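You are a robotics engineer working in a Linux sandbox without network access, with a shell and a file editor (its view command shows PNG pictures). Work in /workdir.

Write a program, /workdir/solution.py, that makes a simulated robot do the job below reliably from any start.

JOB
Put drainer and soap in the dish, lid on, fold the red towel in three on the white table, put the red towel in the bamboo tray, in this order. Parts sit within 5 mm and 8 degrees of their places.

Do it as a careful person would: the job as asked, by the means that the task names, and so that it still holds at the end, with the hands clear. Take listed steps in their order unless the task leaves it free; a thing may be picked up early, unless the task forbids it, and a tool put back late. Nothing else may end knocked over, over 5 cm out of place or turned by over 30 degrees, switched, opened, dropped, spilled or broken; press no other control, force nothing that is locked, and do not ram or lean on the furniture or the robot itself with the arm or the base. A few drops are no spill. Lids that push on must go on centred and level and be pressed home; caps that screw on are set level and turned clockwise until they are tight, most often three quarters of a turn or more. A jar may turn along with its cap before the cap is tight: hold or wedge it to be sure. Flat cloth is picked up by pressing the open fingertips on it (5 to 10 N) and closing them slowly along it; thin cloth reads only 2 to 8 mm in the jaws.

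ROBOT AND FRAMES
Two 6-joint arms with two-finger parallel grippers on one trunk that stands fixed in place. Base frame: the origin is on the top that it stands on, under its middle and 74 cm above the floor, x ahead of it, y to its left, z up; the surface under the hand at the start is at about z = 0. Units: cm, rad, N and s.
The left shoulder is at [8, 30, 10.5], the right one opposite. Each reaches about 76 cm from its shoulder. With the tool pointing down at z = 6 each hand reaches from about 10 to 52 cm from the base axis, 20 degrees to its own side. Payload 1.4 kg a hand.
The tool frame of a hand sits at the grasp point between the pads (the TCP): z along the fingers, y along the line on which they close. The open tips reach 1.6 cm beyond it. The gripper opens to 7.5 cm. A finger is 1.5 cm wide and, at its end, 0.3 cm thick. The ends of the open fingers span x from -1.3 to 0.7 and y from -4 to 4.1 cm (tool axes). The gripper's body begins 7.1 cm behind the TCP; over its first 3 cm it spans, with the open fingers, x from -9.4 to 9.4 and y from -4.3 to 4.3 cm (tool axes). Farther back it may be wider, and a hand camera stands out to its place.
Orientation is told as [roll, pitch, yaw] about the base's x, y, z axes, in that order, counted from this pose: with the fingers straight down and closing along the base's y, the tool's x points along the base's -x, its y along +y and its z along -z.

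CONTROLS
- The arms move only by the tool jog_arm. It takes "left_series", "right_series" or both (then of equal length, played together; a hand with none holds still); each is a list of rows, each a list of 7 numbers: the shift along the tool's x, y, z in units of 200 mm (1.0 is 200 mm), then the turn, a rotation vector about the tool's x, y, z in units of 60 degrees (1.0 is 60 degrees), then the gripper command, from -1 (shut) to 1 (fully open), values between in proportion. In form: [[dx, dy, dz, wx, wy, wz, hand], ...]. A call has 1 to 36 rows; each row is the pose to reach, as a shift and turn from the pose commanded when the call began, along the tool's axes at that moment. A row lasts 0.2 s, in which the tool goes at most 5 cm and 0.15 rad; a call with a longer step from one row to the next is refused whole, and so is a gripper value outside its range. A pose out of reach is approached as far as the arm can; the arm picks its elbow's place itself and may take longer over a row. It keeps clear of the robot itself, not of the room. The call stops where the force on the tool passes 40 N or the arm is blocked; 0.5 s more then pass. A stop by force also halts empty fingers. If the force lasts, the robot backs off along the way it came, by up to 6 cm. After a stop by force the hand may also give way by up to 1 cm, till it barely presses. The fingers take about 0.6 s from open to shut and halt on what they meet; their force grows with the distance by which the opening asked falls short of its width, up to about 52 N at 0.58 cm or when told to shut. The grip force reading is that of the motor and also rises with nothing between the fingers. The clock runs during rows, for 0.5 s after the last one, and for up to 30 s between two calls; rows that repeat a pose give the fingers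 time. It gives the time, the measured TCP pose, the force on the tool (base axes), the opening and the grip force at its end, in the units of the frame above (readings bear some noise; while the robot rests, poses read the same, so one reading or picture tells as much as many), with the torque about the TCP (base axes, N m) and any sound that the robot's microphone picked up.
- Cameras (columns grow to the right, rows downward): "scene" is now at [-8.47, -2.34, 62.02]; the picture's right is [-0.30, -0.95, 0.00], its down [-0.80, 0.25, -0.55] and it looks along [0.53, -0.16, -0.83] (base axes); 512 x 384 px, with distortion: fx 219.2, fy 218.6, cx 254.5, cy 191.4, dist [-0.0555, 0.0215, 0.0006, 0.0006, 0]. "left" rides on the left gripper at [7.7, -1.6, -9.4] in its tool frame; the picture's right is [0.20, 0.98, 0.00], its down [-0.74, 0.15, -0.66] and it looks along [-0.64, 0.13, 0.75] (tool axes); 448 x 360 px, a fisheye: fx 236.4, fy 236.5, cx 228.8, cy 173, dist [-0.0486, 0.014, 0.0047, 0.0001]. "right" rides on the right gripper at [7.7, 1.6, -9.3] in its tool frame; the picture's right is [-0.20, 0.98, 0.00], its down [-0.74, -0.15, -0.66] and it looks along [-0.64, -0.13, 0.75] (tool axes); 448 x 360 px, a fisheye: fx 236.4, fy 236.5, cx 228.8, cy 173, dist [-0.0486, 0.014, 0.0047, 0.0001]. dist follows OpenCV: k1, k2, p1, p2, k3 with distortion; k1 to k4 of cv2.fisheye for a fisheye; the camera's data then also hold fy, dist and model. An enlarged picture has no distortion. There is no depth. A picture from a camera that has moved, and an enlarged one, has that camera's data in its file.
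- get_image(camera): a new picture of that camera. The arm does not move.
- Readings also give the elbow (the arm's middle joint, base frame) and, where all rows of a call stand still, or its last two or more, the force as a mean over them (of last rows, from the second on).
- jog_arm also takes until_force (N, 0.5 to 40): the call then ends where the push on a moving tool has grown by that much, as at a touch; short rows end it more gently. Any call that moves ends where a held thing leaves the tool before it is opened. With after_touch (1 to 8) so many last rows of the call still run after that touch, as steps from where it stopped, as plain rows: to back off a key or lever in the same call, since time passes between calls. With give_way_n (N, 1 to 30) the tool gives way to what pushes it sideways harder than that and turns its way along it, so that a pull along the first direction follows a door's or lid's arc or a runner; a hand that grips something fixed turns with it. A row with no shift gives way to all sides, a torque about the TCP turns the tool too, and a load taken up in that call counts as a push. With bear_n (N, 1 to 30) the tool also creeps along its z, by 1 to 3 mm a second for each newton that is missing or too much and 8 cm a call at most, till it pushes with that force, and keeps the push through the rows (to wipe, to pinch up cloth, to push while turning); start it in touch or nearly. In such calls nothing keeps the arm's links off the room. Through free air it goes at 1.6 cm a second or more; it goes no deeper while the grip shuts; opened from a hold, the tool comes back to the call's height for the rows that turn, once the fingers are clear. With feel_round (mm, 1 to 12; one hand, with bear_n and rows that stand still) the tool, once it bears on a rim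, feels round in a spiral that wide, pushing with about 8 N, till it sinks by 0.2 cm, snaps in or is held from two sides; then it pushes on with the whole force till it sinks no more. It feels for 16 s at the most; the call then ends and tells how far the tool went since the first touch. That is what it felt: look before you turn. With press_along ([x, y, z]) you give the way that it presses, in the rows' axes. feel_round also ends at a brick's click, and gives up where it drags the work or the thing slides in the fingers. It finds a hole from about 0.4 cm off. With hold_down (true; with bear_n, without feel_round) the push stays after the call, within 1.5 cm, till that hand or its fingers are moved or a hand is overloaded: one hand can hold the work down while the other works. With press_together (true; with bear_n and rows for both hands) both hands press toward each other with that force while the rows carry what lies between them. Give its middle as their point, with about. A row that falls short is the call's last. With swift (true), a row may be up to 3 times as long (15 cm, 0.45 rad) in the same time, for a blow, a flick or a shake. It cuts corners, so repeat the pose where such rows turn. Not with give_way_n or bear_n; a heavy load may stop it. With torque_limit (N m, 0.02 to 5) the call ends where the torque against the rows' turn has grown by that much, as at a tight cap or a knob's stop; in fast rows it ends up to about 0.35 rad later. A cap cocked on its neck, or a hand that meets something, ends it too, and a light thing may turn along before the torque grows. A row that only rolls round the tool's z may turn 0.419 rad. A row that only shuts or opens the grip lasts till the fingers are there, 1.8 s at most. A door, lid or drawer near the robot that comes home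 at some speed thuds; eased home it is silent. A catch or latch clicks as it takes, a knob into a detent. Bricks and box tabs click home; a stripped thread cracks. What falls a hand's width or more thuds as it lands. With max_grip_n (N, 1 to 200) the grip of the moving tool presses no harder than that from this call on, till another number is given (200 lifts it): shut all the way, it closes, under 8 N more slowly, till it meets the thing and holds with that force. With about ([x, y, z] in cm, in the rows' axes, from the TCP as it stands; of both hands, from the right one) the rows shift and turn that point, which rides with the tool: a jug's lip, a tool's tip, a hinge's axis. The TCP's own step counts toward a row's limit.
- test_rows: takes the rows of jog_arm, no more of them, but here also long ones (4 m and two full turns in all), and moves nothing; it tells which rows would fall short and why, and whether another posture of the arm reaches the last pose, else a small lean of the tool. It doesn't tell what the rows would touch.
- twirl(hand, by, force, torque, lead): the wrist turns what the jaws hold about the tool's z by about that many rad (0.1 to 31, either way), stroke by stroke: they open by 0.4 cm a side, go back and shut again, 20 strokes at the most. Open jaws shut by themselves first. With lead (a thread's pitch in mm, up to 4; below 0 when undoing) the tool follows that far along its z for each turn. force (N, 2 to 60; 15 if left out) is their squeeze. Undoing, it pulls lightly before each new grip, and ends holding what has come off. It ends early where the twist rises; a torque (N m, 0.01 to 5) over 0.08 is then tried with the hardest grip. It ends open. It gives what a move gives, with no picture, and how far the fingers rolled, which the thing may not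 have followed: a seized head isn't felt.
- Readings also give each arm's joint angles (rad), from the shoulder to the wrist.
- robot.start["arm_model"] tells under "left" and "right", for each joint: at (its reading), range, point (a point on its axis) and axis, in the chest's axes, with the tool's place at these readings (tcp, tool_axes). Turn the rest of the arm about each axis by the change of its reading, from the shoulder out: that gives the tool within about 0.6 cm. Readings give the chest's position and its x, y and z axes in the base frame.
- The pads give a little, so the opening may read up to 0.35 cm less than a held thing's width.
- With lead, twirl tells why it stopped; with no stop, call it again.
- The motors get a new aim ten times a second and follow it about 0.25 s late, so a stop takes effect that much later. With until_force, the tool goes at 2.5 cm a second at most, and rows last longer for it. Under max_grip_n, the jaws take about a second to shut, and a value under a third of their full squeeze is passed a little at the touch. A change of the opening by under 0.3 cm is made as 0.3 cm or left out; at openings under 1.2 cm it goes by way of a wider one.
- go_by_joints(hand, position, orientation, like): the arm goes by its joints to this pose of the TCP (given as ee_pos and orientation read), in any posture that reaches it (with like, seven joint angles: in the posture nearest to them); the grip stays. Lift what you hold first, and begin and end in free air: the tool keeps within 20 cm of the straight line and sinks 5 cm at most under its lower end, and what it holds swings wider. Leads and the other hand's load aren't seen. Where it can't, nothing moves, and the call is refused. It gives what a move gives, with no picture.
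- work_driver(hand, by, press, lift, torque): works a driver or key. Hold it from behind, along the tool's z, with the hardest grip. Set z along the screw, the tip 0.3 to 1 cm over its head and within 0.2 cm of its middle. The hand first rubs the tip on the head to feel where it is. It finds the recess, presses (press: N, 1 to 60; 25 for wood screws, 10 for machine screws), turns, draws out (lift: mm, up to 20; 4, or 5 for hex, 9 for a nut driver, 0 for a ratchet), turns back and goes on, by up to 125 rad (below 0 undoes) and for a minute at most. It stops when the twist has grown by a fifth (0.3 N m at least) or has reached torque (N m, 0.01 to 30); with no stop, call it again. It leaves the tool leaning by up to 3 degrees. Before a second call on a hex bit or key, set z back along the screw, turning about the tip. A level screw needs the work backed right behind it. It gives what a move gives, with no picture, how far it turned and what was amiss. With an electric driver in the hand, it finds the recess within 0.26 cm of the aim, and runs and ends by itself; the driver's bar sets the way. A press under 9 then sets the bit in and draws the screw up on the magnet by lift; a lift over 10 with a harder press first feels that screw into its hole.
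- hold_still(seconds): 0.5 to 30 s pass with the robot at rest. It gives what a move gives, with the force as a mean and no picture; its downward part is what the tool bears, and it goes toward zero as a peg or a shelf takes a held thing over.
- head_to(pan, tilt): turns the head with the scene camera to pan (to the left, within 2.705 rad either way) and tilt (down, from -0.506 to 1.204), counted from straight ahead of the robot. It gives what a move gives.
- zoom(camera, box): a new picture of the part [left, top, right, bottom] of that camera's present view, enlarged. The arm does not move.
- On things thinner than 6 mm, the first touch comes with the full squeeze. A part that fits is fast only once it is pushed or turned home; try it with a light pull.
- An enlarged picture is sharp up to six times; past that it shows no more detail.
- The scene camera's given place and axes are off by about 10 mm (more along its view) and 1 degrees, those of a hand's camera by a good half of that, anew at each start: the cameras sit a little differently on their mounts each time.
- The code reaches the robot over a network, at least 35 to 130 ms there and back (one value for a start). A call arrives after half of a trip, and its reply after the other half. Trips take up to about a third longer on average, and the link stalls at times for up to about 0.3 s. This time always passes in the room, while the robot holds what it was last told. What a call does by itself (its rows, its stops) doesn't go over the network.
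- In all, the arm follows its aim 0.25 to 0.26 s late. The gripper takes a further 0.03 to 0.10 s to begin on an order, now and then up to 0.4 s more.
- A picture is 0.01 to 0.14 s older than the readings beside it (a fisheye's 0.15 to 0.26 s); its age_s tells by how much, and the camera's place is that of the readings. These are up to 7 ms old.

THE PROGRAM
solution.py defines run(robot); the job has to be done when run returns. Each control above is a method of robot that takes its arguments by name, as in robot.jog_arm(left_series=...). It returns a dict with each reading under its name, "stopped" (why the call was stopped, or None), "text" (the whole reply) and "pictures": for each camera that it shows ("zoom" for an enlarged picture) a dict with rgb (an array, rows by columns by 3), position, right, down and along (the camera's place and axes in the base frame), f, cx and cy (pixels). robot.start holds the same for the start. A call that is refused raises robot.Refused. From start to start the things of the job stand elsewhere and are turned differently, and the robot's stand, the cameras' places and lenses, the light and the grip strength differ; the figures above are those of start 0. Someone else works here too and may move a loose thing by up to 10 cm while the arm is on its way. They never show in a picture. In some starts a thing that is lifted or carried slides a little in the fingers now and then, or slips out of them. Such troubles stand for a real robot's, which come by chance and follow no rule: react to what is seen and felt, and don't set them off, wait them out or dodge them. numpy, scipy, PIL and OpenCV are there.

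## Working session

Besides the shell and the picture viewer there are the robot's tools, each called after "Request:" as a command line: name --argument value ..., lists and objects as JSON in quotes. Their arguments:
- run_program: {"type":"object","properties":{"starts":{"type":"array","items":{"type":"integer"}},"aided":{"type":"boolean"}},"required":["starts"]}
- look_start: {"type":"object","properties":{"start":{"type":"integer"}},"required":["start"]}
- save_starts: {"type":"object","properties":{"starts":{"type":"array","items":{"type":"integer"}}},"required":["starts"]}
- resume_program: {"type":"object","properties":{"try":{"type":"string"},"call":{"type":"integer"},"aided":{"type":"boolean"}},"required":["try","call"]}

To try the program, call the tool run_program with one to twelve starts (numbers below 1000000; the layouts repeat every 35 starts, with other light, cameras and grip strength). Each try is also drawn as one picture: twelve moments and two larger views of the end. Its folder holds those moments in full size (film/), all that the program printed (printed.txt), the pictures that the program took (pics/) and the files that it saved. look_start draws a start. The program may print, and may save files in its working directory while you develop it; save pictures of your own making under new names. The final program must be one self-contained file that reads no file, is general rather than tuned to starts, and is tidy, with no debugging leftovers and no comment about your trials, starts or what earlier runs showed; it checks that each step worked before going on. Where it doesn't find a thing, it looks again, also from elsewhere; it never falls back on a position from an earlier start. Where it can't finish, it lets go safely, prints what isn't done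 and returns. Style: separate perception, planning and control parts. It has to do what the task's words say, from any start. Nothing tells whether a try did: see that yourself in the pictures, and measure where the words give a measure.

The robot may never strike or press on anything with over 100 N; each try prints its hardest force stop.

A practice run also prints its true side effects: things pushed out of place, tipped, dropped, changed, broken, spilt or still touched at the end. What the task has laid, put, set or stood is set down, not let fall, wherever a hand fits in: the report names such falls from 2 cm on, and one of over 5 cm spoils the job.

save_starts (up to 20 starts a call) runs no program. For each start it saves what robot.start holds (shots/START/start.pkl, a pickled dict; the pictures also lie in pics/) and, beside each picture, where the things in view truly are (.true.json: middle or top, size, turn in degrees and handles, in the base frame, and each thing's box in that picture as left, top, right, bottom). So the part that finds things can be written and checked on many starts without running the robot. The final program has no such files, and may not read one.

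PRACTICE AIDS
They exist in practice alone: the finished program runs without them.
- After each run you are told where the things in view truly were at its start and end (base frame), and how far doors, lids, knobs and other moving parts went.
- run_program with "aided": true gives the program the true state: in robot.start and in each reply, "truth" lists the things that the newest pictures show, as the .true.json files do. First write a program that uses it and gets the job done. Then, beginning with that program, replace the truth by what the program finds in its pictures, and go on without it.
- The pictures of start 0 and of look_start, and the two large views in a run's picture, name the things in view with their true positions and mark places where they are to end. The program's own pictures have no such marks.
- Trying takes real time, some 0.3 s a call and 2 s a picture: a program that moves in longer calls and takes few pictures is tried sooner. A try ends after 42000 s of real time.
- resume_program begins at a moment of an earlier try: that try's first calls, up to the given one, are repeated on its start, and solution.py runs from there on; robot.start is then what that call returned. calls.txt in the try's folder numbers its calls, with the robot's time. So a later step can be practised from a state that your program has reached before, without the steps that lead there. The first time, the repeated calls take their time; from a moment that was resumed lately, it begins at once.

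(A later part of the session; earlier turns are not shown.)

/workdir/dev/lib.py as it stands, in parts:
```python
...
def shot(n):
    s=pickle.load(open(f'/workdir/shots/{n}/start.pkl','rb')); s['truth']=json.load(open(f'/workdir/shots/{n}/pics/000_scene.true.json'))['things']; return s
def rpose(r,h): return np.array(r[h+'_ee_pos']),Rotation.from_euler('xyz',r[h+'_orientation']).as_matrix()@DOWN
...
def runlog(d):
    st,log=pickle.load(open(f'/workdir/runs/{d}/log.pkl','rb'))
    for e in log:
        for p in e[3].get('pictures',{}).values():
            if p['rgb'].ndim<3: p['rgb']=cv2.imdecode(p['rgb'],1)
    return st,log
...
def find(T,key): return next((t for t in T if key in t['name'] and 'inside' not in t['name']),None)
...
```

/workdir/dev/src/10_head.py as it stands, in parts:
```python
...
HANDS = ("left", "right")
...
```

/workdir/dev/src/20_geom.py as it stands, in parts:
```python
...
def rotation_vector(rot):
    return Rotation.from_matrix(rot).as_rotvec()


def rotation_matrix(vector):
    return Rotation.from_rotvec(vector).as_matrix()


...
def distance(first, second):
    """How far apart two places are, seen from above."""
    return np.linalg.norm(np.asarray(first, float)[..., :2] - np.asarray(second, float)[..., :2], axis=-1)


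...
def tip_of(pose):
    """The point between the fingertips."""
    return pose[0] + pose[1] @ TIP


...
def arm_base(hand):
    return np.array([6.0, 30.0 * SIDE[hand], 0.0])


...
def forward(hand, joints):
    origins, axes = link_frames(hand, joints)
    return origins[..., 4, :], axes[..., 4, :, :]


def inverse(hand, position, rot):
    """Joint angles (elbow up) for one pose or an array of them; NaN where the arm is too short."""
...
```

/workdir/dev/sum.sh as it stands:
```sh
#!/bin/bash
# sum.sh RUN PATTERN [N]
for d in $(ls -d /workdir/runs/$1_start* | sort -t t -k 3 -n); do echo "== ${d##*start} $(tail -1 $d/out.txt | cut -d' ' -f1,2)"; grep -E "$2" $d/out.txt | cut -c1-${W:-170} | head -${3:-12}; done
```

```bash
cd /workdir; dev/sum.sh 020 "failed|seat error|blocked|FAILED|CRASH|!|DONE" 8; grep -E "plan|failed|SITS|seat error|blocked|FAILED|CRASH|!|relative|width" runs/020_start33/out.txt | cut -c1-170 | head -70
```

```text
== 0 96 78s/180
44 28s/68 seat error drainer [-0.21,0.07,0.0] [-0.0,-0.06,-0.0] [-0.05,0.08,0.65,1.00,0]
69 50s/118 seat error soap [-0.58,0.23,-0.0] [-0.16,0.11,0.0] [-0.22,0.34,1.95,0.00,0]
96 78s/180 seat error lid [-0.38,0.23,-0.02] [-0.26,0.1,0.01] [-0.03,0.22,0.55,0.00,0]
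96 78s/180 DONE [[-0.14,0.03,0.65,0.00,0],[-0.22,0.34,1.95,0.00,0],[-0.03,0.22,0.55,0.00,0]]
== 2 95 89s/196
41 33s/73 seat error drainer [-0.04,0.24,0.0] [0.09,0.14,0.0] [-0.20,0.01,0.65,0.00,0]
70 60s/133 seat error soap [-0.31,0.2,0.01] [-0.08,0.18,0.0] [-0.22,-0.29,1.95,0.00,0]
95 89s/196 seat error lid [0.25,-0.18,-0.0] [0.19,-0.11,0.0] [0.21,0.19,0.55,0.00,0]
95 89s/196 DONE [[-0.20,0.01,0.65,0.00,0],[-0.11,-0.19,1.95,0.00,0],[0.21,0.19,0.55,0.00,0]]
== 4 102 88s/230
17 12s/30 failed the drainer is not where it should be
25 15s/41 seat error drainer [3.74,-14.8,-1.3] None [-12.82,-8.54,0.05,-74.00,0]
52 38s/97 seat error drainer [-0.09,0.28,0.01] [0.13,0.06,0.01] [0.22,-0.03,0.65,1.00,0]
79 62s/155 seat error soap [-0.38,0.26,-0.01] [-0.15,0.11,-0.0] [0.12,0.25,1.95,0.00,0]
102 88s/230 seat error lid [-0.3,0.39,-0.01] [-0.17,0.22,0.0] [0.16,0.16,0.55,0.00,0]
102 88s/230 DONE [[0.09,0.03,0.65,1.00,0],[0.03,0.22,1.95,0.00,0],[0.16,0.16,0.55,0.00,0]]
== 5 128 112s/288
31 30s/77 blocked 5.54
43 37s/98 seat error drainer [0.09,-0.0,-0.01] None [-0.18,-0.08,0.65,0.00,0]
70 57s/148 seat error drainer [-0.01,-0.03,0.0] [-0.09,-0.04,-0.01] [-0.13,0.05,0.65,1.00,0]
93 79s/207 seat error soap [-0.19,-0.04,-0.02] [0.03,-0.33,-0.01] [0.05,0.13,1.95,0.00,0]
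128 112s/288 seat error lid [-0.16,0.21,-0.03] [-0.17,0.16,-0.01] [0.21,-0.24,0.55,0.00,0]
128 112s/288 DONE [[-0.09,-0.04,0.65,0.00,0],[0.00,0.00,1.95,-1.00,0],[0.21,-0.24,0.55,0.00,0]]
== 6 88 82s/176
36 27s/61 seat error drainer [-0.13,-0.03,0.0] [-0.18,-0.05,-0.0] [-0.12,-0.07,0.65,0.00,0]
61 51s/110 seat error soap [0.27,-0.21,-0.04] [0.12,-0.17,-0.03] [0.21,-0.37,1.95,-2.00,0]
88 82s/176 seat error lid [0.12,-0.12,0.01] [0.11,-0.22,0.0] [0.17,-0.15,0.55,0.00,0]
88 82s/176 DONE [[0.00,0.00,0.65,0.00,0],[0.24,-0.27,1.95,-2.00,0],[0.17,-0.15,0.55,0.00,0]]
== 8 96 86s/214
38 27s/63 seat error drainer [-0.03,0.03,-0.01] [-0.03,0.01,0.0] [0.00,0.00,0.65,-1.00,0]
71 59s/155 seat error soap [0.25,-0.08,0.02] [0.41,-0.09,0.01] [0.23,0.22,1.95,1.00,0]
96 86s/214 seat error lid [0.03,-0.03,-0.01] [0.1,-0.11,0.01] [0.09,-0.05,0.55,0.00,0]
96 86s/214 DONE [[0.00,0.00,0.65,-1.00,0],[0.23,0.22,1.95,1.00,0],[0.09,-0.05,0.55,0.00,0]]
== 10 87 83s/218
37 30s/82 seat error drainer [-0.32,0.09,-0.01] [-0.29,0.08,-0.01] [-0.21,0.06,0.65,0.00,0]
62 55s/146 seat error soap [0.04,-0.06,0.02] [-0.0,-0.1,0.02] [0.02,-0.10,1.95,1.00,0]
87 83s/218 seat error lid [-0.06,0.34,-0.0] [-0.06,0.22,-0.0] [-0.03,0.20,0.55,0.00,0]
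87 83s/218 DONE [[-0.20,-0.03,0.65,0.00,0],[0.02,-0.10,1.95,0.00,0],[-0.03,0.20,0.55,0.00,0]]
== 11 92 83s/189
42 33s/79 seat error drainer [0.02,-0.01,-0.02] [0.1,-0.1,-0.01] [-0.06,-0.13,0.65,-1.00,0]
67 55s/126 seat error soap [-0.09,0.17,-0.01] [-0.0,0.13,-0.0] [0.06,0.13,1.95,0.00,0]
92 83s/189 seat error lid [-0.08,-0.15,-0.01] [-0.1,-0.18,-0.0] [-0.19,-0.06,0.55,0.00,0]
92 83s/189 DONE [[-0.06,-0.13,0.65,-1.00,0],[0.06,0.13,1.95,0.00,0],[-0.19,-0.06,0.55,0.00,0]]
== 19 90 79s/180
38 28s/66 seat error drainer [0.0,0.16,0.02] [-0.13,0.12,0.01] [-0.02,0.10,0.65,1.00,0]
63 49s/113 seat error soap [0.16,0.17,-0.01] [-0.0,-0.04,-0.03] [0.08,0.12,1.95,-1.00,0]
90 79s/180 seat error lid [0.24,-0.05,0.01] [0.14,-0.03,0.0] [0.22,-0.06,0.55,0.00,0]
90 79s/180 DONE [[-0.14,0.18,0.65,1.00,0],[-0.04,0.20,1.95,0.00,0],[0.22,-0.06,0.55,0.00,0]]
== 25 111 103s/268
32 31s/85 seat error drainer [-10.33,22.16,-1.13] None [-20.31,13.25,0.05,-65.00,0]
59 56s/148 seat error drainer [-0.1,0.23,0.02] [-0.08,0.04,0.01] [-0.05,0.08,0.65,1.00,0]
84 75s/200 seat error soap [0.02,0.27,-0.03] [0.03,0.06,-0.02] [-0.02,0.22,1.95,-2.00,0]
111 103s/268 seat error lid [0.16,0.08,0.04] [-0.09,0.01,0.0] [0.19,-0.12,0.55,0.00,0]
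111 103s/268 DONE [[-0.14,0.03,0.65,1.00,0],[-0.11,0.17,1.95,-2.00,0],[0.19,-0.12,0.55,0.00,0]]
== 33 
39 29s/75 seat error drainer [-0.01,0.11,-0.01] [0.12,0.01,-0.01] [-0.30,0.08,0.65,0.00,0]
64 50s/126 seat error soap [-0.42,0.23,-0.0] [-0.14,0.15,-0.0] [-0.03,-0.22,1.95,0.00,0]
95 81s/212 seat error lid [0.63,0.4,0.09] [0.58,0.08,0.04] [-0.94,0.03,0.85,2.00,4]
102 121s/320 ! jog_arm stopped in row 3 (right hand): the held thing left the tool; the commanded pose is now the measured one 
103 121s/321 failed the lid has slipped
110 127s/331 seat error lid [2.16,-0.02,0.11] None [-1.99,1.52,1.05,0.00,10]
112 160s/405 failed the lid is not where it should be
117 163s/412 seat error lid [2.17,-0.04,0.1] None [-1.99,1.52,1.05,0.00,10]
== 34 86 74s/163
38 26s/62 seat error drainer [-0.17,0.32,-0.01] [-0.18,0.18,-0.01] [0.07,-0.21,0.65,-1.00,0]
63 49s/111 seat error soap [0.08,0.02,0.02] [0.25,0.02,-0.01] [-0.18,0.13,1.95,0.00,0]
86 74s/163 seat error lid [0.12,0.12,0.0] [0.13,-0.06,0.0] [-0.18,0.13,0.55,0.00,0]
86 74s/163 DONE [[0.07,-0.21,0.65,-1.00,0],[-0.18,0.13,1.95,0.00,0],[-0.18,0.13,0.55,0.00,0]]
12 4s/20 plan drainer right 0.60 5.20 True
18 14s/35 width 5.14 22.30
20 15s/38 width 5.14 21.80
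22 18s/46 width 5.11 22.10
22 18s/46 relative [-0.62,0.05,1.7] 0.74 true [0.36,-0.00,1.75,1.00,3]
24 20s/49 width 5.11 22.50
24 20s/49 relative [0.14,-0.13,3.52] 0.34 true [-0.44,0.06,3.65,0.00,2]
26 21s/53 width 5.11 22.50
26 21s/53 relative [-0.23,0.06,1.81] -0.37 true [-0.06,-0.08,1.85,0.00,3]
28 22s/56 width 5.11 22.60
28 22s/56 relative [-0.19,0.03,1.74] -0.21 true [-0.14,-0.03,1.75,0.00,3]
32 25s/65 SITS drainer [0.11,-0.06,0.73] 1.39 true [-0.30,0.08,0.65,0.00,0]
39 29s/75 seat error drainer [-0.01,0.11,-0.01] [0.12,0.01,-0.01] [-0.30,0.08,0.65,0.00,0]
39 29s/75 plan soap right 0.52 4.00 True
45 37s/91 width 3.95 20.80
47 38s/95 width 3.95 21.20
49 41s/103 width 3.95 21.60
49 41s/103 relative [-0.35,0.17,3.64] 2.33 true [0.11,-0.19,3.65,2.00,2]
51 42s/106 width 3.95 20.90
51 42s/106 relative [-0.06,0.11,3.1] 0.39 true [-0.03,-0.22,3.15,0.00,1]
53 43s/109 width 3.95 21.30
53 43s/109 relative [-0.09,0.13,2.19] 0.98 true [0.19,-0.25,2.25,0.00,2]
57 47s/116 SITS soap [-0.04,0.21,1.92] 0.74 true [-0.03,-0.22,1.95,0.00,0]
64 50s/126 seat error soap [-0.42,0.23,-0.0] [-0.14,0.15,-0.0] [-0.03,-0.22,1.95,0.00,0]
64 50s/126 plan lid right 0.60 2.00 True
72 60s/149 width 2.13 20.90
74 61s/152 width 2.13 21.00
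76 66s/166 width 2.13 21.00
76 66s/166 relative [-0.62,0.08,4.4] 1.46 true [0.28,-0.31,4.35,4.00,2]
78 67s/169 width 2.13 21.40
78 67s/169 relative [-0.54,0.19,3.98] 0.49 true [0.17,-0.11,4.05,3.00,2]
80 68s/172 width 2.13 21.50
80 68s/172 relative [-0.48,-0.01,4.1] 0.55 true [0.03,-0.14,4.15,2.00,2]
82 69s/176 width 2.13 21.50
82 69s/176 relative [-0.39,0.28,1.48] 0.86 true [-0.06,-0.08,1.55,2.00,2]
84 70s/178 width 2.13 21.10
84 70s/179 relative [-0.51,-0.25,1.4] -1.10 true [-0.06,-0.08,1.45,2.00,2]
86 71s/182 width 2.13 21.20
86 71s/182 relative [-0.14,0.08,1.91] 0.56 true [-0.28,-0.05,1.85,3.00,2]
91 78s/203 SITS lid [0.53,-0.25,0.68] 4.00 true [-0.94,0.03,0.85,2.00,4]
95 81s/212 seat error lid [0.63,0.4,0.09] [0.58,0.08,0.04] [-0.94,0.03,0.85,2.00,4]
95 81s/249 plan lid right 0.60 2.00 False
101 119s/315 width 2.10 22.30
102 121s/320 ! jog_arm stopped in row 3 (right hand): the held thing left the tool; the commanded pose is now the measured one 
103 121s/321 width 0.00 4.90
103 121s/321 failed the lid has slipped
110 127s/331 seat error lid [2.16,-0.02,0.11] None [-1.99,1.52,1.05,0.00,10]
110 127s/360 plan lid right 0.67 2.00 False
112 160s/405 failed the lid is not where it should be
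117 163s/412 seat error lid [2.17,-0.04,0.1] None [-1.99,1.52,1.05,0.00,10]
117 163s/441 plan lid right 0.67 2.00 False
123 200s/491 width 2.06 21.30
125 201s/494 width 2.06 21.10
125 201s/495 failed the lid is not where it should be
136 212s/520 seat error lid [-3.48,14.82,0.04] None [-6.01,-13.98,0.05,2.00,0]
136 212s/520 plan soap right 0.52 4.00 True
142 220s/538 width 3.95 21.80
144 221s/542 width 3.95 22.20
146 222s/547 width 3.95 22.40
146 222s/547 relative [-0.38,0.4,2.59] 2.44 true [0.21,-0.39,2.55,2.00,1]
148 223s/550 width 3.95 22.20
148 223s/550 relative [-0.01,-0.02,3.82] 0.62 true [-0.22,0.03,3.65,0.00,4]
150 224s/553 width 3.95 21.10
150 224s/553 relative [-0.06,0.02,2.74] -0.46 true [-0.22,0.03,2.35,-1.00,4]
154 228s/565 SITS soap [0.14,-0.12,2.03] 0.25 true [-0.30,0.09,1.95,0.00,0]
161 232s/574 seat error soap [0.02,0.16,0.0] [0.19,-0.03,-0.0] [-0.30,0.09,1.95,0.00,0]
161 232s/574 plan lid right 0.67 2.00 True
169 241s/595 width 2.13 21.60
171 242s/599 width 2.13 21.60
173 245s/608 width 2.13 21.50
```

```bash
cd /workdir && sed -n '/^64 /,/^96 /p' runs/020_start33/out.txt | cut -c1-150 | head -60; echo ....; sed -n '/^161 /,$p' runs/020_start33/out.txt | grep -v width | cut -c1-150 | head -70; ls runs/020_start33/*.jpg | wc -l
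```

```text
64 50s/126 found drainer 0.88 [55.61,-7.43,0.6]
64 50s/126 seat error soap [-0.42,0.23,-0.0] [-0.14,0.15,-0.0] [-0.03,-0.22,1.95,0.00,0]
64 50s/126 plan lid right 0.60 2.00 True
66 54s/133 fit dish 1.00 0.34 [0.06,0.49,0.07] [1.74,0.6,-0.91]
68 56s/140 fit lid 1.00 0.60 [-0.54,0.37,-0.06] [0.37,2.43,-1.46]
70 58s/143 fit lid 0.89 0.38 [0.12,-0.03,0.13] [-0.54,0.23,-0.75]
71 58s/145 at grip [-0.15,-0.15,-0.16]
72 60s/149 width 2.13 20.90
74 61s/152 width 2.13 21.00
74 61s/152 fit lid 1.00 0.27 [0.13,0.2,0.31] [0.62,-0.81,-0.36]
76 66s/166 width 2.13 21.00
76 66s/166 fit lid 0.68 0.26 [-0.04,-0.02,-0.03] [0.23,-0.24,-0.1]
76 66s/166 fit dish 1.00 0.11 [0.05,-0.26,-0.02] [0.02,-0.01,-0.14]
76 66s/166 relative [-0.62,0.08,4.4] 1.46 true [0.28,-0.31,4.35,4.00,2]
78 67s/169 width 2.13 21.40
78 67s/169 fit lid 0.68 0.26 [-0.04,-0.02,-0.05] [0.15,-0.01,0.02]
78 67s/169 fit dish 1.00 0.16 [-0.03,-0.08,-0.04] [0.05,-0.02,-0.4]
78 67s/169 relative [-0.54,0.19,3.98] 0.49 true [0.17,-0.11,4.05,3.00,2]
80 68s/172 width 2.13 21.50
80 68s/172 fit lid 0.68 0.26 [-0.06,-0.01,-0.07] [0.03,0.3,0.39]
80 68s/172 fit dish 1.00 0.10 [-0.04,-0.2,-0.02] [0.03,-0.01,-0.23]
80 68s/172 relative [-0.48,-0.01,4.1] 0.55 true [0.03,-0.14,4.15,2.00,2]
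82 69s/176 width 2.13 21.50
82 69s/176 fit lid 0.68 0.26 [-0.07,0.01,-0.04] [-0.07,-0.03,0.17]
82 69s/176 fit dish 1.00 0.17 [0.08,-0.21,0.0] [0.02,0.02,-0.64]
82 69s/176 relative [-0.39,0.28,1.48] 0.86 true [-0.06,-0.08,1.55,2.00,2]
84 70s/178 width 2.13 21.10
84 70s/178 fit lid 0.62 0.27 [-0.04,0.0,-0.09] [-0.19,0.04,-0.32]
84 70s/179 fit dish 1.00 0.16 [0.15,-0.37,0.01] [0.01,0.02,-0.62]
84 70s/179 relative [-0.51,-0.25,1.4] -1.10 true [-0.06,-0.08,1.45,2.00,2]
86 71s/182 width 2.13 21.20
86 71s/182 fit lid 0.68 0.26 [-0.03,0.02,-0.02] [-0.08,-0.08,0.07]
86 71s/182 fit dish 1.00 0.15 [0.06,-0.12,0.0] [0.0,0.01,-0.21]
86 71s/182 relative [-0.14,0.08,1.91] 0.56 true [-0.28,-0.05,1.85,3.00,2]
91 78s/203 fit lid 0.67 0.45 [0.58,0.08,0.18] [-2.32,3.17,2.3]
91 78s/203 fit dish 1.00 0.05 [-0.01,-0.19,0.0] [-0.0,0.0,0.07]
91 78s/203 SITS lid [0.53,-0.25,0.68] 4.00 true [-0.94,0.03,0.85,2.00,4]
94 81s/211 found dish 0.95 [55.53,-7.55,-0.0]
95 81s/212 found lid 0.93 [56.16,-7.15,0.5]
95 81s/212 seat error lid [0.63,0.4,0.09] [0.58,0.08,0.04] [-0.94,0.03,0.85,2.00,4]
95 81s/249 plan lid right 0.60 2.00 False
97 115s/304 fit lid 0.74 0.41 [0.95,0.34,-0.5] [-2.11,1.4,-2.21]
99 116s/307 fit lid 0.70 0.34 [0.17,-0.39,-0.06] [-0.5,0.32,-0.14]
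100 117s/309 at grip [0.27,0.31,0.53]
101 119s/315 width 2.10 22.30
102 121s/320 ! jog_arm stopped in row 3 (right hand): the held thing left the tool; the commanded pose is now the measured one 
103 121s/321 width 0.00 4.90
103 121s/321 failed the lid has slipped
108 127s/329 found dish 1.00 [55.48,-7.55,-0.0]
110 127s/331 found lid 0.62 [57.64,-7.57,0.5]
110 127s/331 seat error lid [2.16,-0.02,0.11] None [-1.99,1.52,1.05,0.00,10]
110 127s/360 plan lid right 0.67 2.00 False
112 160s/405 fit lid 0.51 0.45 [-0.56,0.64,0.69] [1.66,-1.96,3.64]
112 160s/405 failed the lid is not where it should be
115 163s/411 found dish 0.98 [55.47,-7.56,-0.0]
117 163s/412 found lid 0.64 [57.64,-7.6,0.5]
117 163s/412 seat error lid [2.17,-0.04,0.1] None [-1.99,1.52,1.05,0.00,10]
117 163s/441 plan lid right 0.67 2.00 False
119 196s/483 fit lid 0.64 0.38 [1.21,0.36,-0.55] [-0.88,1.62,-1.93]
121 197s/486 fit lid 0.56 0.38 [-0.4,-0.35,-0.01] [-0.47,0.39,2.92]
....
161 232s/574 found drainer 0.87 [55.83,-7.47,0.6]
161 232s/574 seat error soap [0.02,0.16,0.0] [0.19,-0.03,-0.0] [-0.30,0.09,1.95,0.00,0]
161 232s/574 plan lid right 0.67 2.00 True
163 235s/580 fit dish 1.00 0.39 [0.1,0.78,0.18] [1.3,0.52,-0.43]
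165 237s/584 fit lid 0.93 0.56 [0.23,0.59,0.25] [2.52,1.58,-1.25]
167 238s/588 fit lid 0.86 0.53 [0.17,-0.19,-0.13] [0.51,0.55,-0.43]
168 239s/590 at grip [0.23,-0.33,-0.19]
171 242s/599 fit lid 0.83 0.38 [-0.18,-0.33,0.2] [-1.02,0.73,-0.18]
173 245s/608 fit lid 0.49 0.36 [0.08,0.0,0.02] [0.22,0.58,0.33]
173 245s/608 failed the lid is not where it should be
180 258s/644 found dish 0.98 [55.51,-7.58,-0.0]
181 258s/645 found lid 1.00 [45.51,3.89,-0.0]
184 258s/647 found soap 0.89 [58.6,-12.77,0.0]
185 258s/648 found drainer 0.88 [55.76,-7.44,0.6]
185 258s/648 seat error lid [-10.01,11.47,0.04] None [1.33,-14.84,0.05,2.00,0]
185 258s/661 failed no hand can move the soap
187 258s/682 found dish 1.00 [55.51,-7.58,-0.0]
188 258s/683 found lid 1.00 [45.51,3.9,0.0]
190 258s/685 found soap 0.87 [58.63,-12.76,0.0]
191 258s/686 found drainer 0.84 [55.76,-7.44,0.6]
191 258s/686 seat error soap [3.12,-5.18,0.01] None [0.34,6.23,0.25,0.00,8]
191 258s/699 failed no hand can move the soap
193 258s/721 found dish 1.00 [55.51,-7.58,-0.0]
194 258s/722 found lid 1.00 [45.51,3.89,0.0]
196 258s/723 found soap 0.79 [58.69,-12.83,0.0]
197 258s/724 found drainer 0.84 [55.76,-7.45,0.6]
197 258s/724 seat error soap [3.19,-5.25,-0.06] None [0.34,6.23,0.25,0.00,8]
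197 258s/738 failed no hand can move the soap
199 258s/760 found dish 1.00 [55.51,-7.58,-0.0]
200 258s/761 found lid 1.00 [45.51,3.89,-0.0]
202 258s/763 found soap 0.86 [58.61,-12.77,0.0]
203 258s/764 found drainer 0.89 [55.74,-7.43,0.6]
203 258s/764 seat error soap [3.1,-5.19,0.01] None [0.34,6.23,0.25,0.00,8]
203 258s/778 failed no hand can move the soap
205 258s/809 found dish 1.00 [55.51,-7.58,-0.0]
206 258s/809 found lid 1.00 [45.51,3.89,-0.0]
208 258s/811 found soap 0.83 [58.63,-12.77,0.0]
209 258s/812 found drainer 0.84 [55.76,-7.44,0.6]
209 258s/812 seat error soap [3.13,-5.19,0.0] None [0.34,6.23,0.25,0.00,8]
209 258s/825 failed no hand can move the soap
211 258s/844 found dish 1.00 [55.51,-7.58,-0.0]
212 258s/845 found lid 1.00 [45.51,3.89,-0.0]
214 258s/847 found soap 0.82 [58.67,-12.81,0.0]
215 258s/848 found drainer 0.84 [55.76,-7.45,0.6]
215 258s/848 seat error soap [3.16,-5.23,-0.04] None [0.34,6.23,0.25,0.00,8]
215 258s/862 failed no hand can move the soap
217 258s/884 found dish 1.00 [55.51,-7.58,-0.0]
218 258s/885 found lid 1.00 [45.51,3.89,0.0]
220 258s/887 found soap 0.87 [58.6,-12.77,0.0]
221 258s/888 found drainer 0.89 [55.74,-7.42,0.6]
221 258s/888 seat error soap [3.09,-5.19,0.01] None [0.34,6.23,0.25,0.00,8]
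221 258s/888 FAILED Traceback (most recent call last):
  File "solution.py", line 1565, in run
    try: f(robot)
         ~^^^^^^^
  File "solution.py", line 1585, in run
    place=Workplace(robot); place.begin(); place.survey((TRAY, DISH, LID, SOAP, DRAINER)); Assembly(place).run()
                                                                                           ~~~~~~~~~~~~~~~~~~~^^
  File "solution.py", line 1404, in run
    raise Failed(f"the {self.ORDER[seated].name} is not in its place")
<run_path>.Failed: the soap is not in its place

64
```

```bash
cd /workdir && ls runs/020_start33/ | tr '\n' ' '; cat dev/tile.py
```

```text
014_drainer.jpg 016_drainer.jpg 020_drainer.jpg 022_dish.jpg 022_drainer.jpg 024_dish.jpg 024_drainer.jpg 026_dish.jpg 026_drainer.jpg 028_dish.jpg 028_drainer.jpg 032_dish.jpg 032_drainer.jpg 041_soap.jpg 043_soap.jpg 047_soap.jpg 049_dish.jpg 049_soap.jpg 051_dish.jpg 051_soap.jpg 053_dish.jpg 053_soap.jpg 057_dish.jpg 057_soap.jpg 066_dish.jpg 068_lid.jpg 070_lid.jpg 074_lid.jpg 076_dish.jpg 076_lid.jpg 078_dish.jpg 078_lid.jpg 080_dish.jpg 080_lid.jpg 082_dish.jpg 082_lid.jpg 084_dish.jpg 084_lid.jpg 086_dish.jpg 086_lid.jpg 091_dish.jpg 091_lid.jpg 097_lid.jpg 099_lid.jpg 112_lid.jpg 119_lid.jpg 121_lid.jpg 125_lid.jpg 138_soap.jpg 140_soap.jpg 144_soap.jpg 146_dish.jpg 146_soap.jpg 148_dish.jpg 148_soap.jpg 150_dish.jpg 150_soap.jpg 154_dish.jpg 154_soap.jpg 163_dish.jpg 165_lid.jpg 167_lid.jpg 171_lid.jpg 173_lid.jpg calls.txt film film.png log.pkl out.txt pics printed.txt solution.py import sys,cv2,numpy as np
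def tile(ims,cols,w=None):
    if w: ims=[cv2.resize(i,(w,int(i.shape[0]*w/i.shape[1])),interpolation=cv2.INTER_AREA if w<i.shape[1] else cv2.INTER_CUBIC) for i in ims]
    H=max(i.shape[0] for i in ims); W=max(i.shape[1] for i in ims)
    rows=(len(ims)+cols-1)//cols
    out=np.zeros((rows*H,cols*W,3),np.uint8)
    for k,i in enumerate(ims):
        out[k//cols*H:k//cols*H+i.shape[0],k%cols*W:k%cols*W+i.shape[1]]=i
    return out
if __name__=='__main__':
    cols=int(sys.argv[1]); w=int(sys.argv[2])
    ims=[]
    for f in sys.argv[3:]:
        i=cv2.imread(f); cv2.putText(i,f.split('/')[-1][:-4],(3,14),0,0.5,(0,0,0),3); cv2.putText(i,f.split('/')[-1][:-4],(3,14),0,0.5,(0,255,255),1); ims.append(i)
    cv2.imwrite('/workdir/dev/t.png',tile(ims,cols,w or None))
```

```bash
cd /workdir/runs/020_start33 && python3 /workdir/dev/tile.py 3 440 066_dish.jpg 074_lid.jpg 076_lid.jpg 086_dish.jpg 091_lid.jpg 099_lid.jpg 125_lid.jpg 171_lid.jpg 173_lid.jpg
```

```text
(no output)
```

View /workdir/dev/t.png

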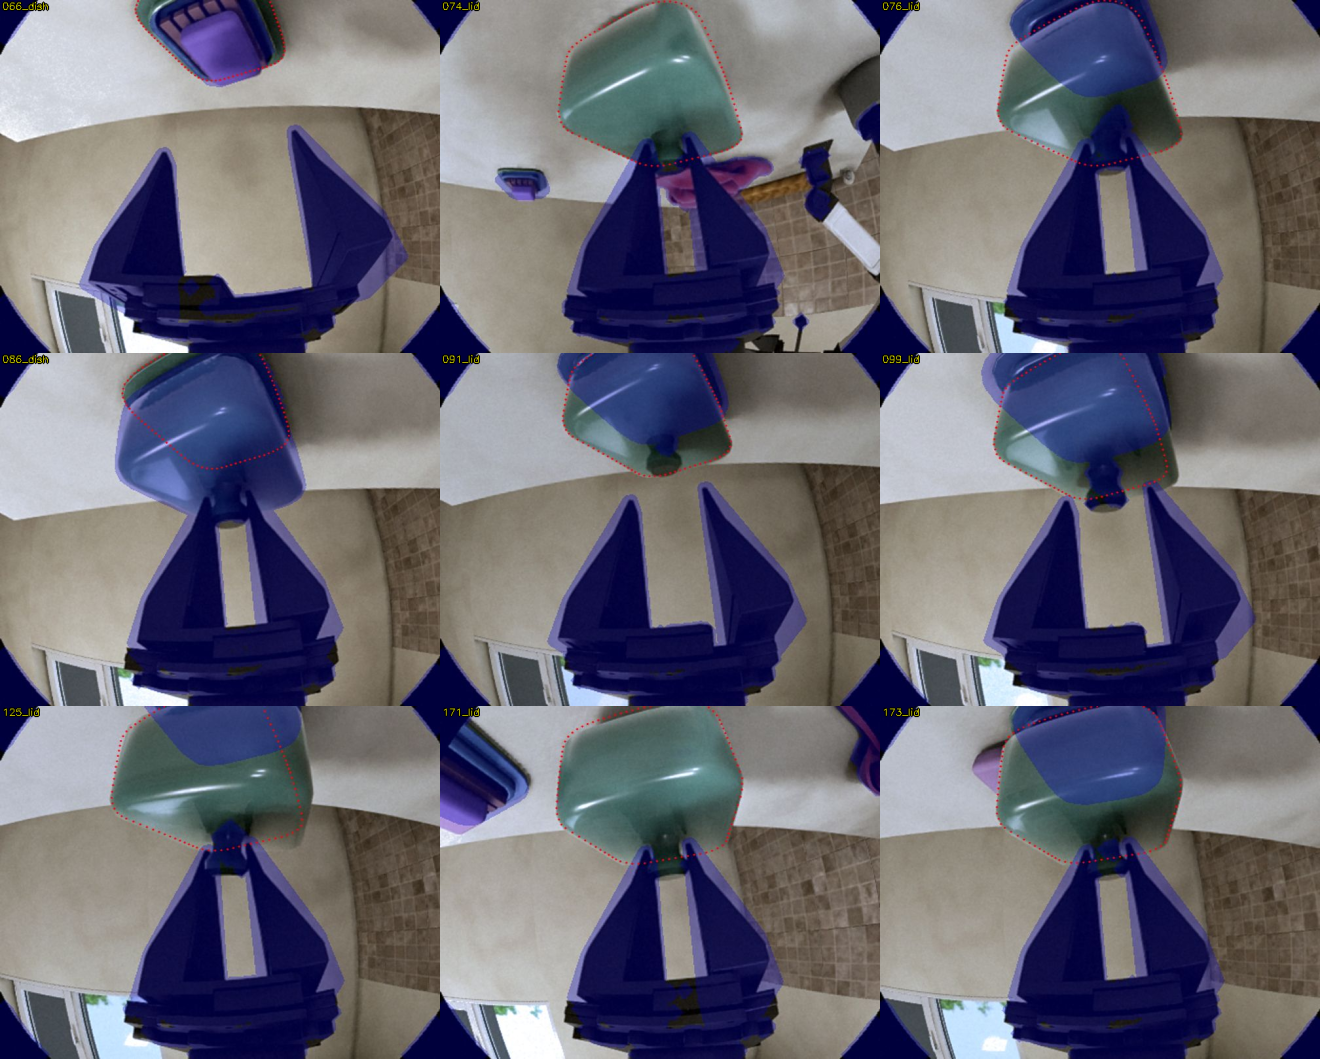

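```bash
cd /workdir && cat > dev/t16.py <<'EOF'
from lib import *
for n in range(35):
    T=shot(n)['truth']; out=[]
    for k in ('dish','drainer','soap bar','lid','tray'):
        t=find(T,k)
        out.append('%s %4.0f/%4.0f'%(k[:4],*[distance(t['centre'],arm_base(h)) for h in HANDS]) if t else k+' none')
    d=find(T,'dish'); tw=find(T,'towel'); tr=find(T,'tray'); tb=find(T,'table')
    print(n,*out,'dish',np.round(d['centre'][:2]) if d else None,'towel',np.round(tw['centre'][:2]), 'tray',(np.round(tr['centre'][:2]),tr['yaw']) if tr else None)
EOF
cd dev && python3 t16.py; cat t13.py | head -40
```

```text
0 dish   71/  31 drai   64/  42 soap   51/  35 lid   49/  18 tray   44/  87 dish [ 36. -35.] towel [43.  4.] tray (array([47., 47.]), 97.0)
1 dish   51/  28 drai   34/  41 soap   56/  47 lid   19/  44 tray   74/ 102 dish [ 30. -16.] towel [53.  8.] tray (array([78., 42.]), 44.0)
2 dish   53/  17 drai   29/  39 soap   48/  47 lid   38/  23 tray   56/  98 dish [ 20. -21.] towel [35. 20.] tray (array([56., 55.]), 52.0)
3 dish   55/  27 drai   59/  40 soap   54/  53 lid   78/  43 tray   32/  71 dish [ 30. -20.] towel [36.  8.] tray (array([37., 34.]), 97.0)
4 dish   64/  28 drai   76/  29 soap   58/  47 lid   44/  21 tray   34/  82 dish [ 34. -28.] towel [34.  6.] tray (array([36., 46.]), 88.0)
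5 dish   49/  20 drai   83/  39 soap   59/  32 lid   68/  45 tray   35/  76 dish [ 21. -16.] towel [36.  6.] tray (array([40., 38.]), 59.0)
6 dish   57/  18 drai   52/  37 soap   52/  55 lid   33/  33 tray   40/  83 dish [ 23. -25.] towel [33. 16.] tray (array([43., 44.]), 58.0)
7 dish   62/  34 drai   81/  38 soap   68/  48 lid   65/  16 tray   33/  69 dish [ 40. -22.] towel [35. -1.] tray (array([39., 31.]), 80.0)
8 dish   74/  34 drai   64/  45 soap   55/  58 lid   49/  18 tray   32/  75 dish [ 40. -36.] towel [39. -0.] tray (array([37., 38.]), 90.0)
9 dish   58/  39 drai   81/  45 soap   69/  50 lid   64/  19 tray   32/  80 dish [ 42. -16.] towel [34.  7.] tray (array([35., 44.]), 87.0)
10 dish   76/  43 drai   67/  53 soap   52/  59 lid   57/  21 tray   29/  78 dish [ 49. -33.] towel [34.  9.] tray (array([31., 44.]), 109.0)
11 dish   62/  29 drai   90/  47 soap   71/  39 lid   80/  28 tray   32/  64 dish [ 35. -26.] towel [36. -3.] tray (array([38., 25.]), 81.0)
12 dish   56/  27 drai   82/  38 soap   70/  44 lid   68/  22 tray   38/  81 dish [ 31. -19.] towel [32.  6.] tray (array([42., 43.]), 66.0)
13 dish   53/  40 drai   53/  20 soap   41/  37 lid   30/  40 tray   51/  93 dish [ 41. -10.] towel [41. 25.] tray (array([53., 50.]), 34.0)
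14 dish   41/  37 drai   57/  19 soap   54/  35 lid   24/  37 tray   61/  93 dish [31. -3.] towel [49. 19.] tray (array([66., 41.]), 29.0)
15 dish   43/  38 drai   56/  30 soap   26/  40 lid   44/  20 tray   59/  95 dish [33. -4.] towel [41. 22.] tray (array([62., 47.]), 65.0)
16 dish   76/  46 drai   91/  51 soap   67/  31 lid   74/  18 tray   34/  65 dish [ 52. -31.] towel [39. -2.] tray (array([40., 26.]), 77.0)
17 dish   68/  38 drai   82/  36 soap   78/  49 lid   56/  14 tray   44/  82 dish [ 44. -26.] towel [35.  4.] tray (array([49., 40.]), 66.0)
18 dish   27/  38 drai   60/  22 soap   47/  37 lid   46/  18 tray   53/  95 dish [18.  6.] towel [42. 18.] tray (array([55., 51.]), 65.0)
19 dish   77/  45 drai   69/  52 soap   57/  47 lid   43/  27 tray   32/  85 dish [ 51. -32.] towel [33.  7.] tray (array([29., 52.]), 85.0)
20 dish   66/  26 drai   52/  29 soap   69/  43 lid   47/  16 tray   42/  85 dish [ 32. -30.] towel [40.  8.] tray (array([45., 46.]), 69.0)
21 dish   77/  21 drai   78/  44 soap   65/  40 lid   62/  20 tray   34/  69 dish [ 19. -46.] towel [37. -4.] tray (array([40., 30.]), 105.0)
22 dish   71/  35 drai   73/  49 soap   59/  36 lid   56/  14 tray   42/  80 dish [ 41. -32.] towel [37.  3.] tray (array([47., 39.]), 67.0)
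23 dish   82/  34 drai   69/  40 soap   57/  20 lid   73/  17 tray   34/  75 dish [ 36. -46.] towel [30. -5.] tray (array([40., 37.]), 102.0)
24 dish   87/  39 drai   56/  15 soap   73/  46 lid   79/  20 tray   40/  63 dish [ 39. -51.] towel [ 34. -12.] tray (array([45., 19.]), 67.0)
25 dish   72/  34 drai   56/  52 soap   57/  37 lid   56/  19 tray   34/  74 dish [ 40. -33.] towel [36.  8.] tray (array([39., 36.]), 84.0)
26 dish   31/  43 drai   57/  40 soap   44/  37 lid   48/  21 tray   68/ 104 dish [27.  7.] towel [50. 18.] tray (array([70., 52.]), 40.0)
27 dish   80/  34 drai   76/  48 soap   65/  47 lid   58/  20 tray   36/  66 dish [ 37. -43.] towel [38.  3.] tray (array([42., 25.]), 67.0)
28 dish   55/  19 drai   49/  34 soap   29/  34 lid   39/  22 tray   48/  95 dish [ 23. -22.] towel [39. 11.] tray (array([47., 56.]), 71.0)
29 dish   60/  34 drai   76/  41 soap   61/  48 lid   73/  25 tray   36/  79 dish [ 39. -20.] towel [40.  3.] tray (array([40., 42.]), 90.0)
30 dish   74/  29 drai   63/  52 soap   61/  31 lid   39/  26 tray   37/  86 dish [ 34. -38.] towel [33.  8.] tray (array([38., 50.]), 82.0)
31 dish   45/  20 drai   41/  44 soap   29/  50 lid   17/  43 tray   65/  93 dish [ 16. -14.] towel [51. 13.] tray (array([70., 37.]), 54.0)
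32 dish   65/  30 drai   72/  49 soap   53/  33 lid   48/  21 tray   33/  76 dish [ 36. -28.] towel [37.  5.] tray (array([37., 39.]), 86.0)
33 dish   62/  54 drai   49/  57 soap   41/  41 lid   47/  22 tray   33/  90 dish [55. -8.] towel [32. 22.] tray (array([22., 59.]), 95.0)
34 dish   71/  29 drai   80/  43 soap   59/  54 lid   57/  29 tray   39/  82 dish [ 35. -34.] towel [34.  2.] tray (array([42., 44.]), 71.0)
exec(open('/workdir/dev/lib.py').read())
import time
def true_scene(n):
    st=shot(n); T=st['truth']; t=find(T,'table'); sc=Scene(standing(t['top'][:2],np.radians(t['yaw'])))
    for sh in (TRAY,DISH,DRAINER,SOAP,LID):
        t=find(T,{'soap':'soap bar'}.get(sh.name,sh.name)); sc.poses[sh]=standing(t['centre'][:2],np.radians(t['yaw']+(90 if sh is TRAY else 0)))
    v=View.of(st['pictures']['scene']); v.rgb=balanced(v.rgb,white_point(v.rgb)); sc.cloth=cloth_points(v,sc.table); return sc
if __name__=='__main__':
  for n in range(35):
    sc=true_scene(n); line=f'{n} cloth {len(sc.cloth)}'; t0=time.time()
    for sh in (DRAINER,SOAP,LID):
        line+=f' | {sh.name[:3]}'
        for k in range(3):
            tr=plan_transfer(sh,sc,True)
            if tr is None: line+=' NONE'; break
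            line+=f' {tr.hand[0].upper()} t{np.arccos(-tr.grip[1][2,2]):.2f} w{tr.width}'+('' if tr.into_dish else f' via{tr.goal[0][:2].round()}'); sc.poses[sh]=tr.goal
            if tr.into_dish: break
        sc.poses[sh]=sc.seat(sh)
    print(line,f'{time.time()-t0:.1f}s',flush=True)
```

```bash
cd /workdir/dev && cat > t17.py <<'EOF'
from lib import *
st,log=runlog(sys.argv[1]); h=sys.argv[4] if len(sys.argv)>4 else 'right'
for k,name,kw,r in log[int(sys.argv[2])-1:int(sys.argv[3])]:
    if h+'_ee_pos' in r: print(k,name,len(kw.get(h+'_series',[])),r[h+'_ee_pos'],r[h+'_orientation'],r[h+'_wrist_force'],r[h+'_width'],[ (t['name'][5:9],t['centre']) for t in r.get('truth',[]) if 'teal' in t['name']])
EOF
python3 t17.py 020_start33 81 92
```

```text
81 jog_arm 3 [55.32, -7.29, 7.65] [0.009, -0.519, 0.319] [0.0, -0.1, 0.2] 2.13 [('soap', [55.4, -7.5, 0.7]), ('chin', [55.4, -7.4, 4.7])]
83 jog_arm 1 [55.46, -7.58, 7.6] [0.012, -0.509, 0.303] [-7.8, -3.8, -4.1] 2.13 [('soap', [55.4, -7.5, 0.7]), ('chin', [55.4, -7.4, 4.6])]
85 jog_arm 2 [55.53, -7.18, 8.05] [0.016, -0.522, 0.323] [1.6, 0.5, -1.5] 2.13 [('soap', [55.4, -7.5, 0.7]), ('chin', [55.6, -7.3, 5.0])]
87 jog_arm 4 [55.86, -7.23, 7.12] [0.019, -0.545, 0.313] [12.9, 5.2, 4.2] 2.13 [('soap', [55.4, -7.5, 0.7]), ('chin', [55.8, -7.2, 4.1])]
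88 jog_arm 12 [56.26, -7.0, 7.07] [0.024, -0.573, 0.307] [9.3, 5.1, 5.0] 2.13 [('soap', [55.4, -7.5, 0.7]), ('chin', [56.2, -7.0, 4.0])]
89 jog_arm 1 [56.27, -7.03, 7.03] [0.024, -0.571, 0.307] [4.1, 2.2, 1.1] 4.03 [('soap', [55.4, -7.5, 0.7]), ('chin', [56.2, -7.0, 4.0])]
90 jog_arm 3 [56.37, -7.07, 10.24] [0.024, -0.573, 0.307] [-13.6, -5.9, -4.4] 4.03 [('soap', [55.4, -7.5, 0.7]), ('chin', [56.2, -7.0, 4.0])]
92 jog_arm 12 [28.63, -29.85, 44.17] [0.01, -1.358, -0.009] [-0.8, 2.1, 3.6] 7.49 [('soap', [55.4, -7.5, 0.7]), ('chin', [56.2, -7.0, 4.0])]
```

```bash
cd /workdir/dev && cat > t18.py <<'EOF'
from lib import *
def jac(h,q):
    p,R=forward(h,q); P,Rs=forward(h,q+1e-4*np.eye(6))
    return np.hstack([(P-p)/100,rotation_vector(Rs@R.T)]).T/1e-4
X=[];Y=[]
for s in (0,2,4,6,8,10,19,25,34):
    st,log=runlog(f'020_start{s}'); h='right'; aim=rpose(st,h)
    for k,name,kw,r in log:
        if name=='jog_arm' and h+'_series' in kw:
            if r['stopped'] or 'out of reach' in r['text']: break
            row=np.array(kw[h+'_series'][-1]); aim=(aim[0]+aim[1]@row[:3]*20,aim[1]@rotation_matrix(row[3:6]*np.pi/3))
            q=np.delete(r[h+'_joint angles'],2); X.append(inverse(h,*aim)-q); Y.append(-jac(h,q).T@np.append(r[h+'_wrist_force'],r[h+'_ft_torque']))
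X=np.array(X);Y=np.array(Y); ok=np.isfinite(X).all(1); X=X[ok];Y=Y[ok]
for j in range(6): print(j,np.polyfit(X[:,j],Y[:,j],1),np.corrcoef(X[:,j],Y[:,j])[0,1].round(2),(np.percentile(X[:,j],[2,20,80,98])*1000).round(0))
EOF
python3 t18.py
```

```text
0 [14.48 -0.  ] 0.27 [-12.  -4.   5.  14.]
1 [13.84  0.04] 0.2 [-24. -13.  13.  22.]
2 [87.59  0.07] 0.7 [-24. -13.  10.  27.]
3 [-26.37  -0.08] -0.33 [-36. -13.  11.  19.]
4 [-1.14 -0.01] -0.05 [-17.  -5.   6.  18.]
5 [6.95 0.  ] 0.35 [-12.  -7.   6.  12.]
```

```bash
cd /workdir/dev && ls -la ../runs/01[2-7]_*/log.pkl 2>/dev/null | wc -l; cat > t18.py <<'EOF'
from lib import *
def jac(h,q):
    p,R=forward(h,q); P,Rs=forward(h,q+1e-4*np.eye(6))
    return np.hstack([(P-p)/100,rotation_vector(Rs@R.T)]).T/1e-4
X=[];Y=[]
for d in [f'020_start{s}' for s in (0,2,4,6,8,10,19,25,34,33)]+[f.split('/')[-2] for f in sorted(glob.glob('../runs/01[4-7]_*/log.pkl'))[:14]]:
  st,log=runlog(d)
  for h in HANDS:
    aim=rpose(st,h)
    for k,name,kw,r in log:
        if name=='jog_arm' and h+'_series' in kw:
            if r['stopped'] or 'out of reach' in r['text']: break
            row=np.array(kw[h+'_series'][-1]); aim=(aim[0]+aim[1]@row[:3]*20,aim[1]@rotation_matrix(row[3:6]*np.pi/3))
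            q=np.delete(r[h+'_joint angles'],2); X.append(inverse(h,*aim)-q); Y.append(-jac(h,q).T@np.append(r[h+'_wrist_force'],r[h+'_ft_torque']))
            if tip_of(aim)[2]<-0.5 and row[6]>-1 or (d.endswith('33') and k in(87,88)): print(d,k,h[0],(X[-1]*1000).round(0),'tau',Y[-1],'unit z',(-jac(h,q).T@[0,0,1,0,0,0]),r[h+'_wrist_force'])
EOF
python3 t18.py | head -24
```

```text
49
020_start10 17 r [-6. 17. -0. -2. -1.  7.] tau [-0.3   1.95  2.06  1.14  0.13  0.05] unit z [ 0.    0.51  0.3   0.05  0.03 -0.  ] [4.3, 2.0, 3.3]
020_start25 24 l [  0.  29.  10. -32.   5. -11.] tau [ 0.42  3.16  1.54  0.11 -0.01  0.  ] unit z [ 0.    0.45  0.31  0.07  0.04 -0.  ] [-0.9, 2.9, 6.9]
020_start33 87 r [-1. -3.  9. -2. -2.  8.] tau [ 0.29  2.47  4.23  3.32 -0.09  0.02] unit z [ 0.    0.53  0.34  0.09 -0.   -0.  ] [12.9, 5.2, 4.2]
020_start33 88 r [-3.  6.  8. 17. -2.  5.] tau [-0.43  2.82  3.85  2.65  0.08 -0.04] unit z [ 0.    0.53  0.35  0.09 -0.   -0.  ] [9.3, 5.1, 5.0]
014_start22 10 l [  5.  22.  78. -53.  -6.   5.] tau [-0.43  4.93  4.8   2.67  0.23  0.17] unit z [0.   0.51 0.3  0.05 0.01 0.  ] [10.0, -4.0, 8.5]
014_start22 13 l [  5.  30.  65. -56.  -5.   4.] tau [-0.17  5.78  4.74  1.86  0.04  0.17] unit z [0.   0.49 0.3  0.04 0.01 0.  ] [6.2, -2.3, 11.0]
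014_start22 10 r [  4.  29.  31. -27.   5.  15.] tau [ 0.45  4.68  4.93  3.01 -0.03  0.21] unit z [0.   0.5  0.29 0.04 0.   0.  ] [11.6, 3.4, 7.6]
014_start22 13 r [  3.  19.  50. -54.   4.  12.] tau [-0.16  5.42  4.81  2.32  0.13  0.17] unit z [0.   0.49 0.28 0.03 0.   0.  ] [8.3, 3.3, 9.7]
014_start22 16 r [  4.  32.  28. -19.   4.  11.] tau [-0.    2.67  1.39 -0.    0.07 -0.04] unit z [0.   0.5  0.29 0.04 0.   0.  ] [-0.6, -0.2, 5.5]
015_start127 6 l [  2.  46.  49. -82.   4.   2.] tau [ 0.02  5.02  3.86 -0.15 -0.17  0.03] unit z [ 0.    0.3   0.19 -0.04 -0.01 -0.  ] [1.2, -2.2, 16.0]
015_start127 6 r [  3.  41.  26. -50.   4.   5.] tau [ 0.42  5.84  5.02  1.77 -0.01  0.  ] unit z [ 0.    0.41  0.21 -0.04  0.01 -0.  ] [8.5, 4.4, 12.3]
015_start162 6 l [  2.  47.  47. -83.   9.  -5.] tau [-0.06  5.78  5.29  0.55 -0.19  0.07] unit z [ 0.    0.3   0.19 -0.04 -0.01 -0.  ] [2.6, -5.5, 17.8]
015_start162 26 l [  3.  26.  20. -32.   5.   6.] tau [ 0.9   3.46  3.09  1.3   0.09 -0.19] unit z [ 0.    0.46  0.27  0.02  0.04 -0.  ] [5.1, 0.0, 6.6]
015_start162 50 l [  5.  44.  40. -62.  10.   3.] tau [ 0.55  5.24  4.29  0.65  0.33 -0.1 ] unit z [ 0.    0.35  0.21 -0.04  0.02 -0.  ] [4.6, -0.8, 13.7]
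015_start162 6 r [  5.  32.  52. -71.   7.   5.] tau [ 0.88  6.25  5.01  1.45 -0.14 -0.04] unit z [ 0.    0.41  0.21 -0.04  0.01 -0.  ] [8.4, 3.3, 13.6]
015_start162 26 r [ -6.  21.  25. -49.  -3.  -6.] tau [-0.64  3.97  3.53  1.11 -0.04  0.22] unit z [ 0.    0.41  0.23 -0.02 -0.04  0.  ] [5.1, 3.5, 8.8]
015_start197 6 l [  4.  46.  49. -87.  11.  -1.] tau [-0.04  5.08  4.63  0.45 -0.1   0.02] unit z [ 0.    0.3   0.19 -0.04 -0.01 -0.  ] [2.2, -4.8, 15.7]
015_start197 6 r [  5.  41.  40. -59.   6.   5.] tau [ 0.14  5.98  5.08  1.73  0.12 -0.  ] unit z [ 0.    0.41  0.21 -0.04  0.01 -0.  ] [8.2, 4.9, 12.7]
015_start22 6 l [  4.  46.  51. -83.   7.   0.] tau [ 0.03  5.13  4.92  0.71 -0.2   0.11] unit z [ 0.    0.31  0.2  -0.04 -0.01 -0.  ] [3.0, -5.5, 15.5]
015_start22 26 l [  7.  29.  12. -25.   8.   5.] tau [ 0.52  3.92  4.13  2.06  0.24 -0.41] unit z [ 0.    0.46  0.26  0.01  0.04 -0.  ] [8.6, -2.4, 7.3]
015_start22 50 l [  3.  45.  46. -81.  -7.   6.] tau [0.71 6.   5.05 0.49 0.1  0.  ] unit z [ 0.    0.32  0.2  -0.04  0.02  0.  ] [5.2, -0.7, 17.4]
015_start22 6 r [  5.  43.  34. -60.   4.  10.] tau [ 0.61  5.8   4.45  1.14 -0.08  0.08] unit z [ 0.    0.41  0.21 -0.04  0.01 -0.  ] [6.6, 2.5, 12.7]
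015_start22 26 r [ -4.  15.  39. -53.  -7.  -8.] tau [-0.16  3.84  3.61  1.26 -0.34  0.24] unit z [ 0.    0.4   0.23 -0.02 -0.04  0.  ] [5.9, 2.7, 8.4]
015_start232 6 l [  6.  49.  44. -82.  11.  -4.] tau [-0.18  5.69  4.38 -0.21 -0.11  0.  ] unit z [ 0.    0.3   0.19 -0.04 -0.01 -0.  ] [0.8, -2.8, 18.3]Exception ignored on flushing sys.stdout:
BrokenPipeError: [Errno 32] Broken pipe
```

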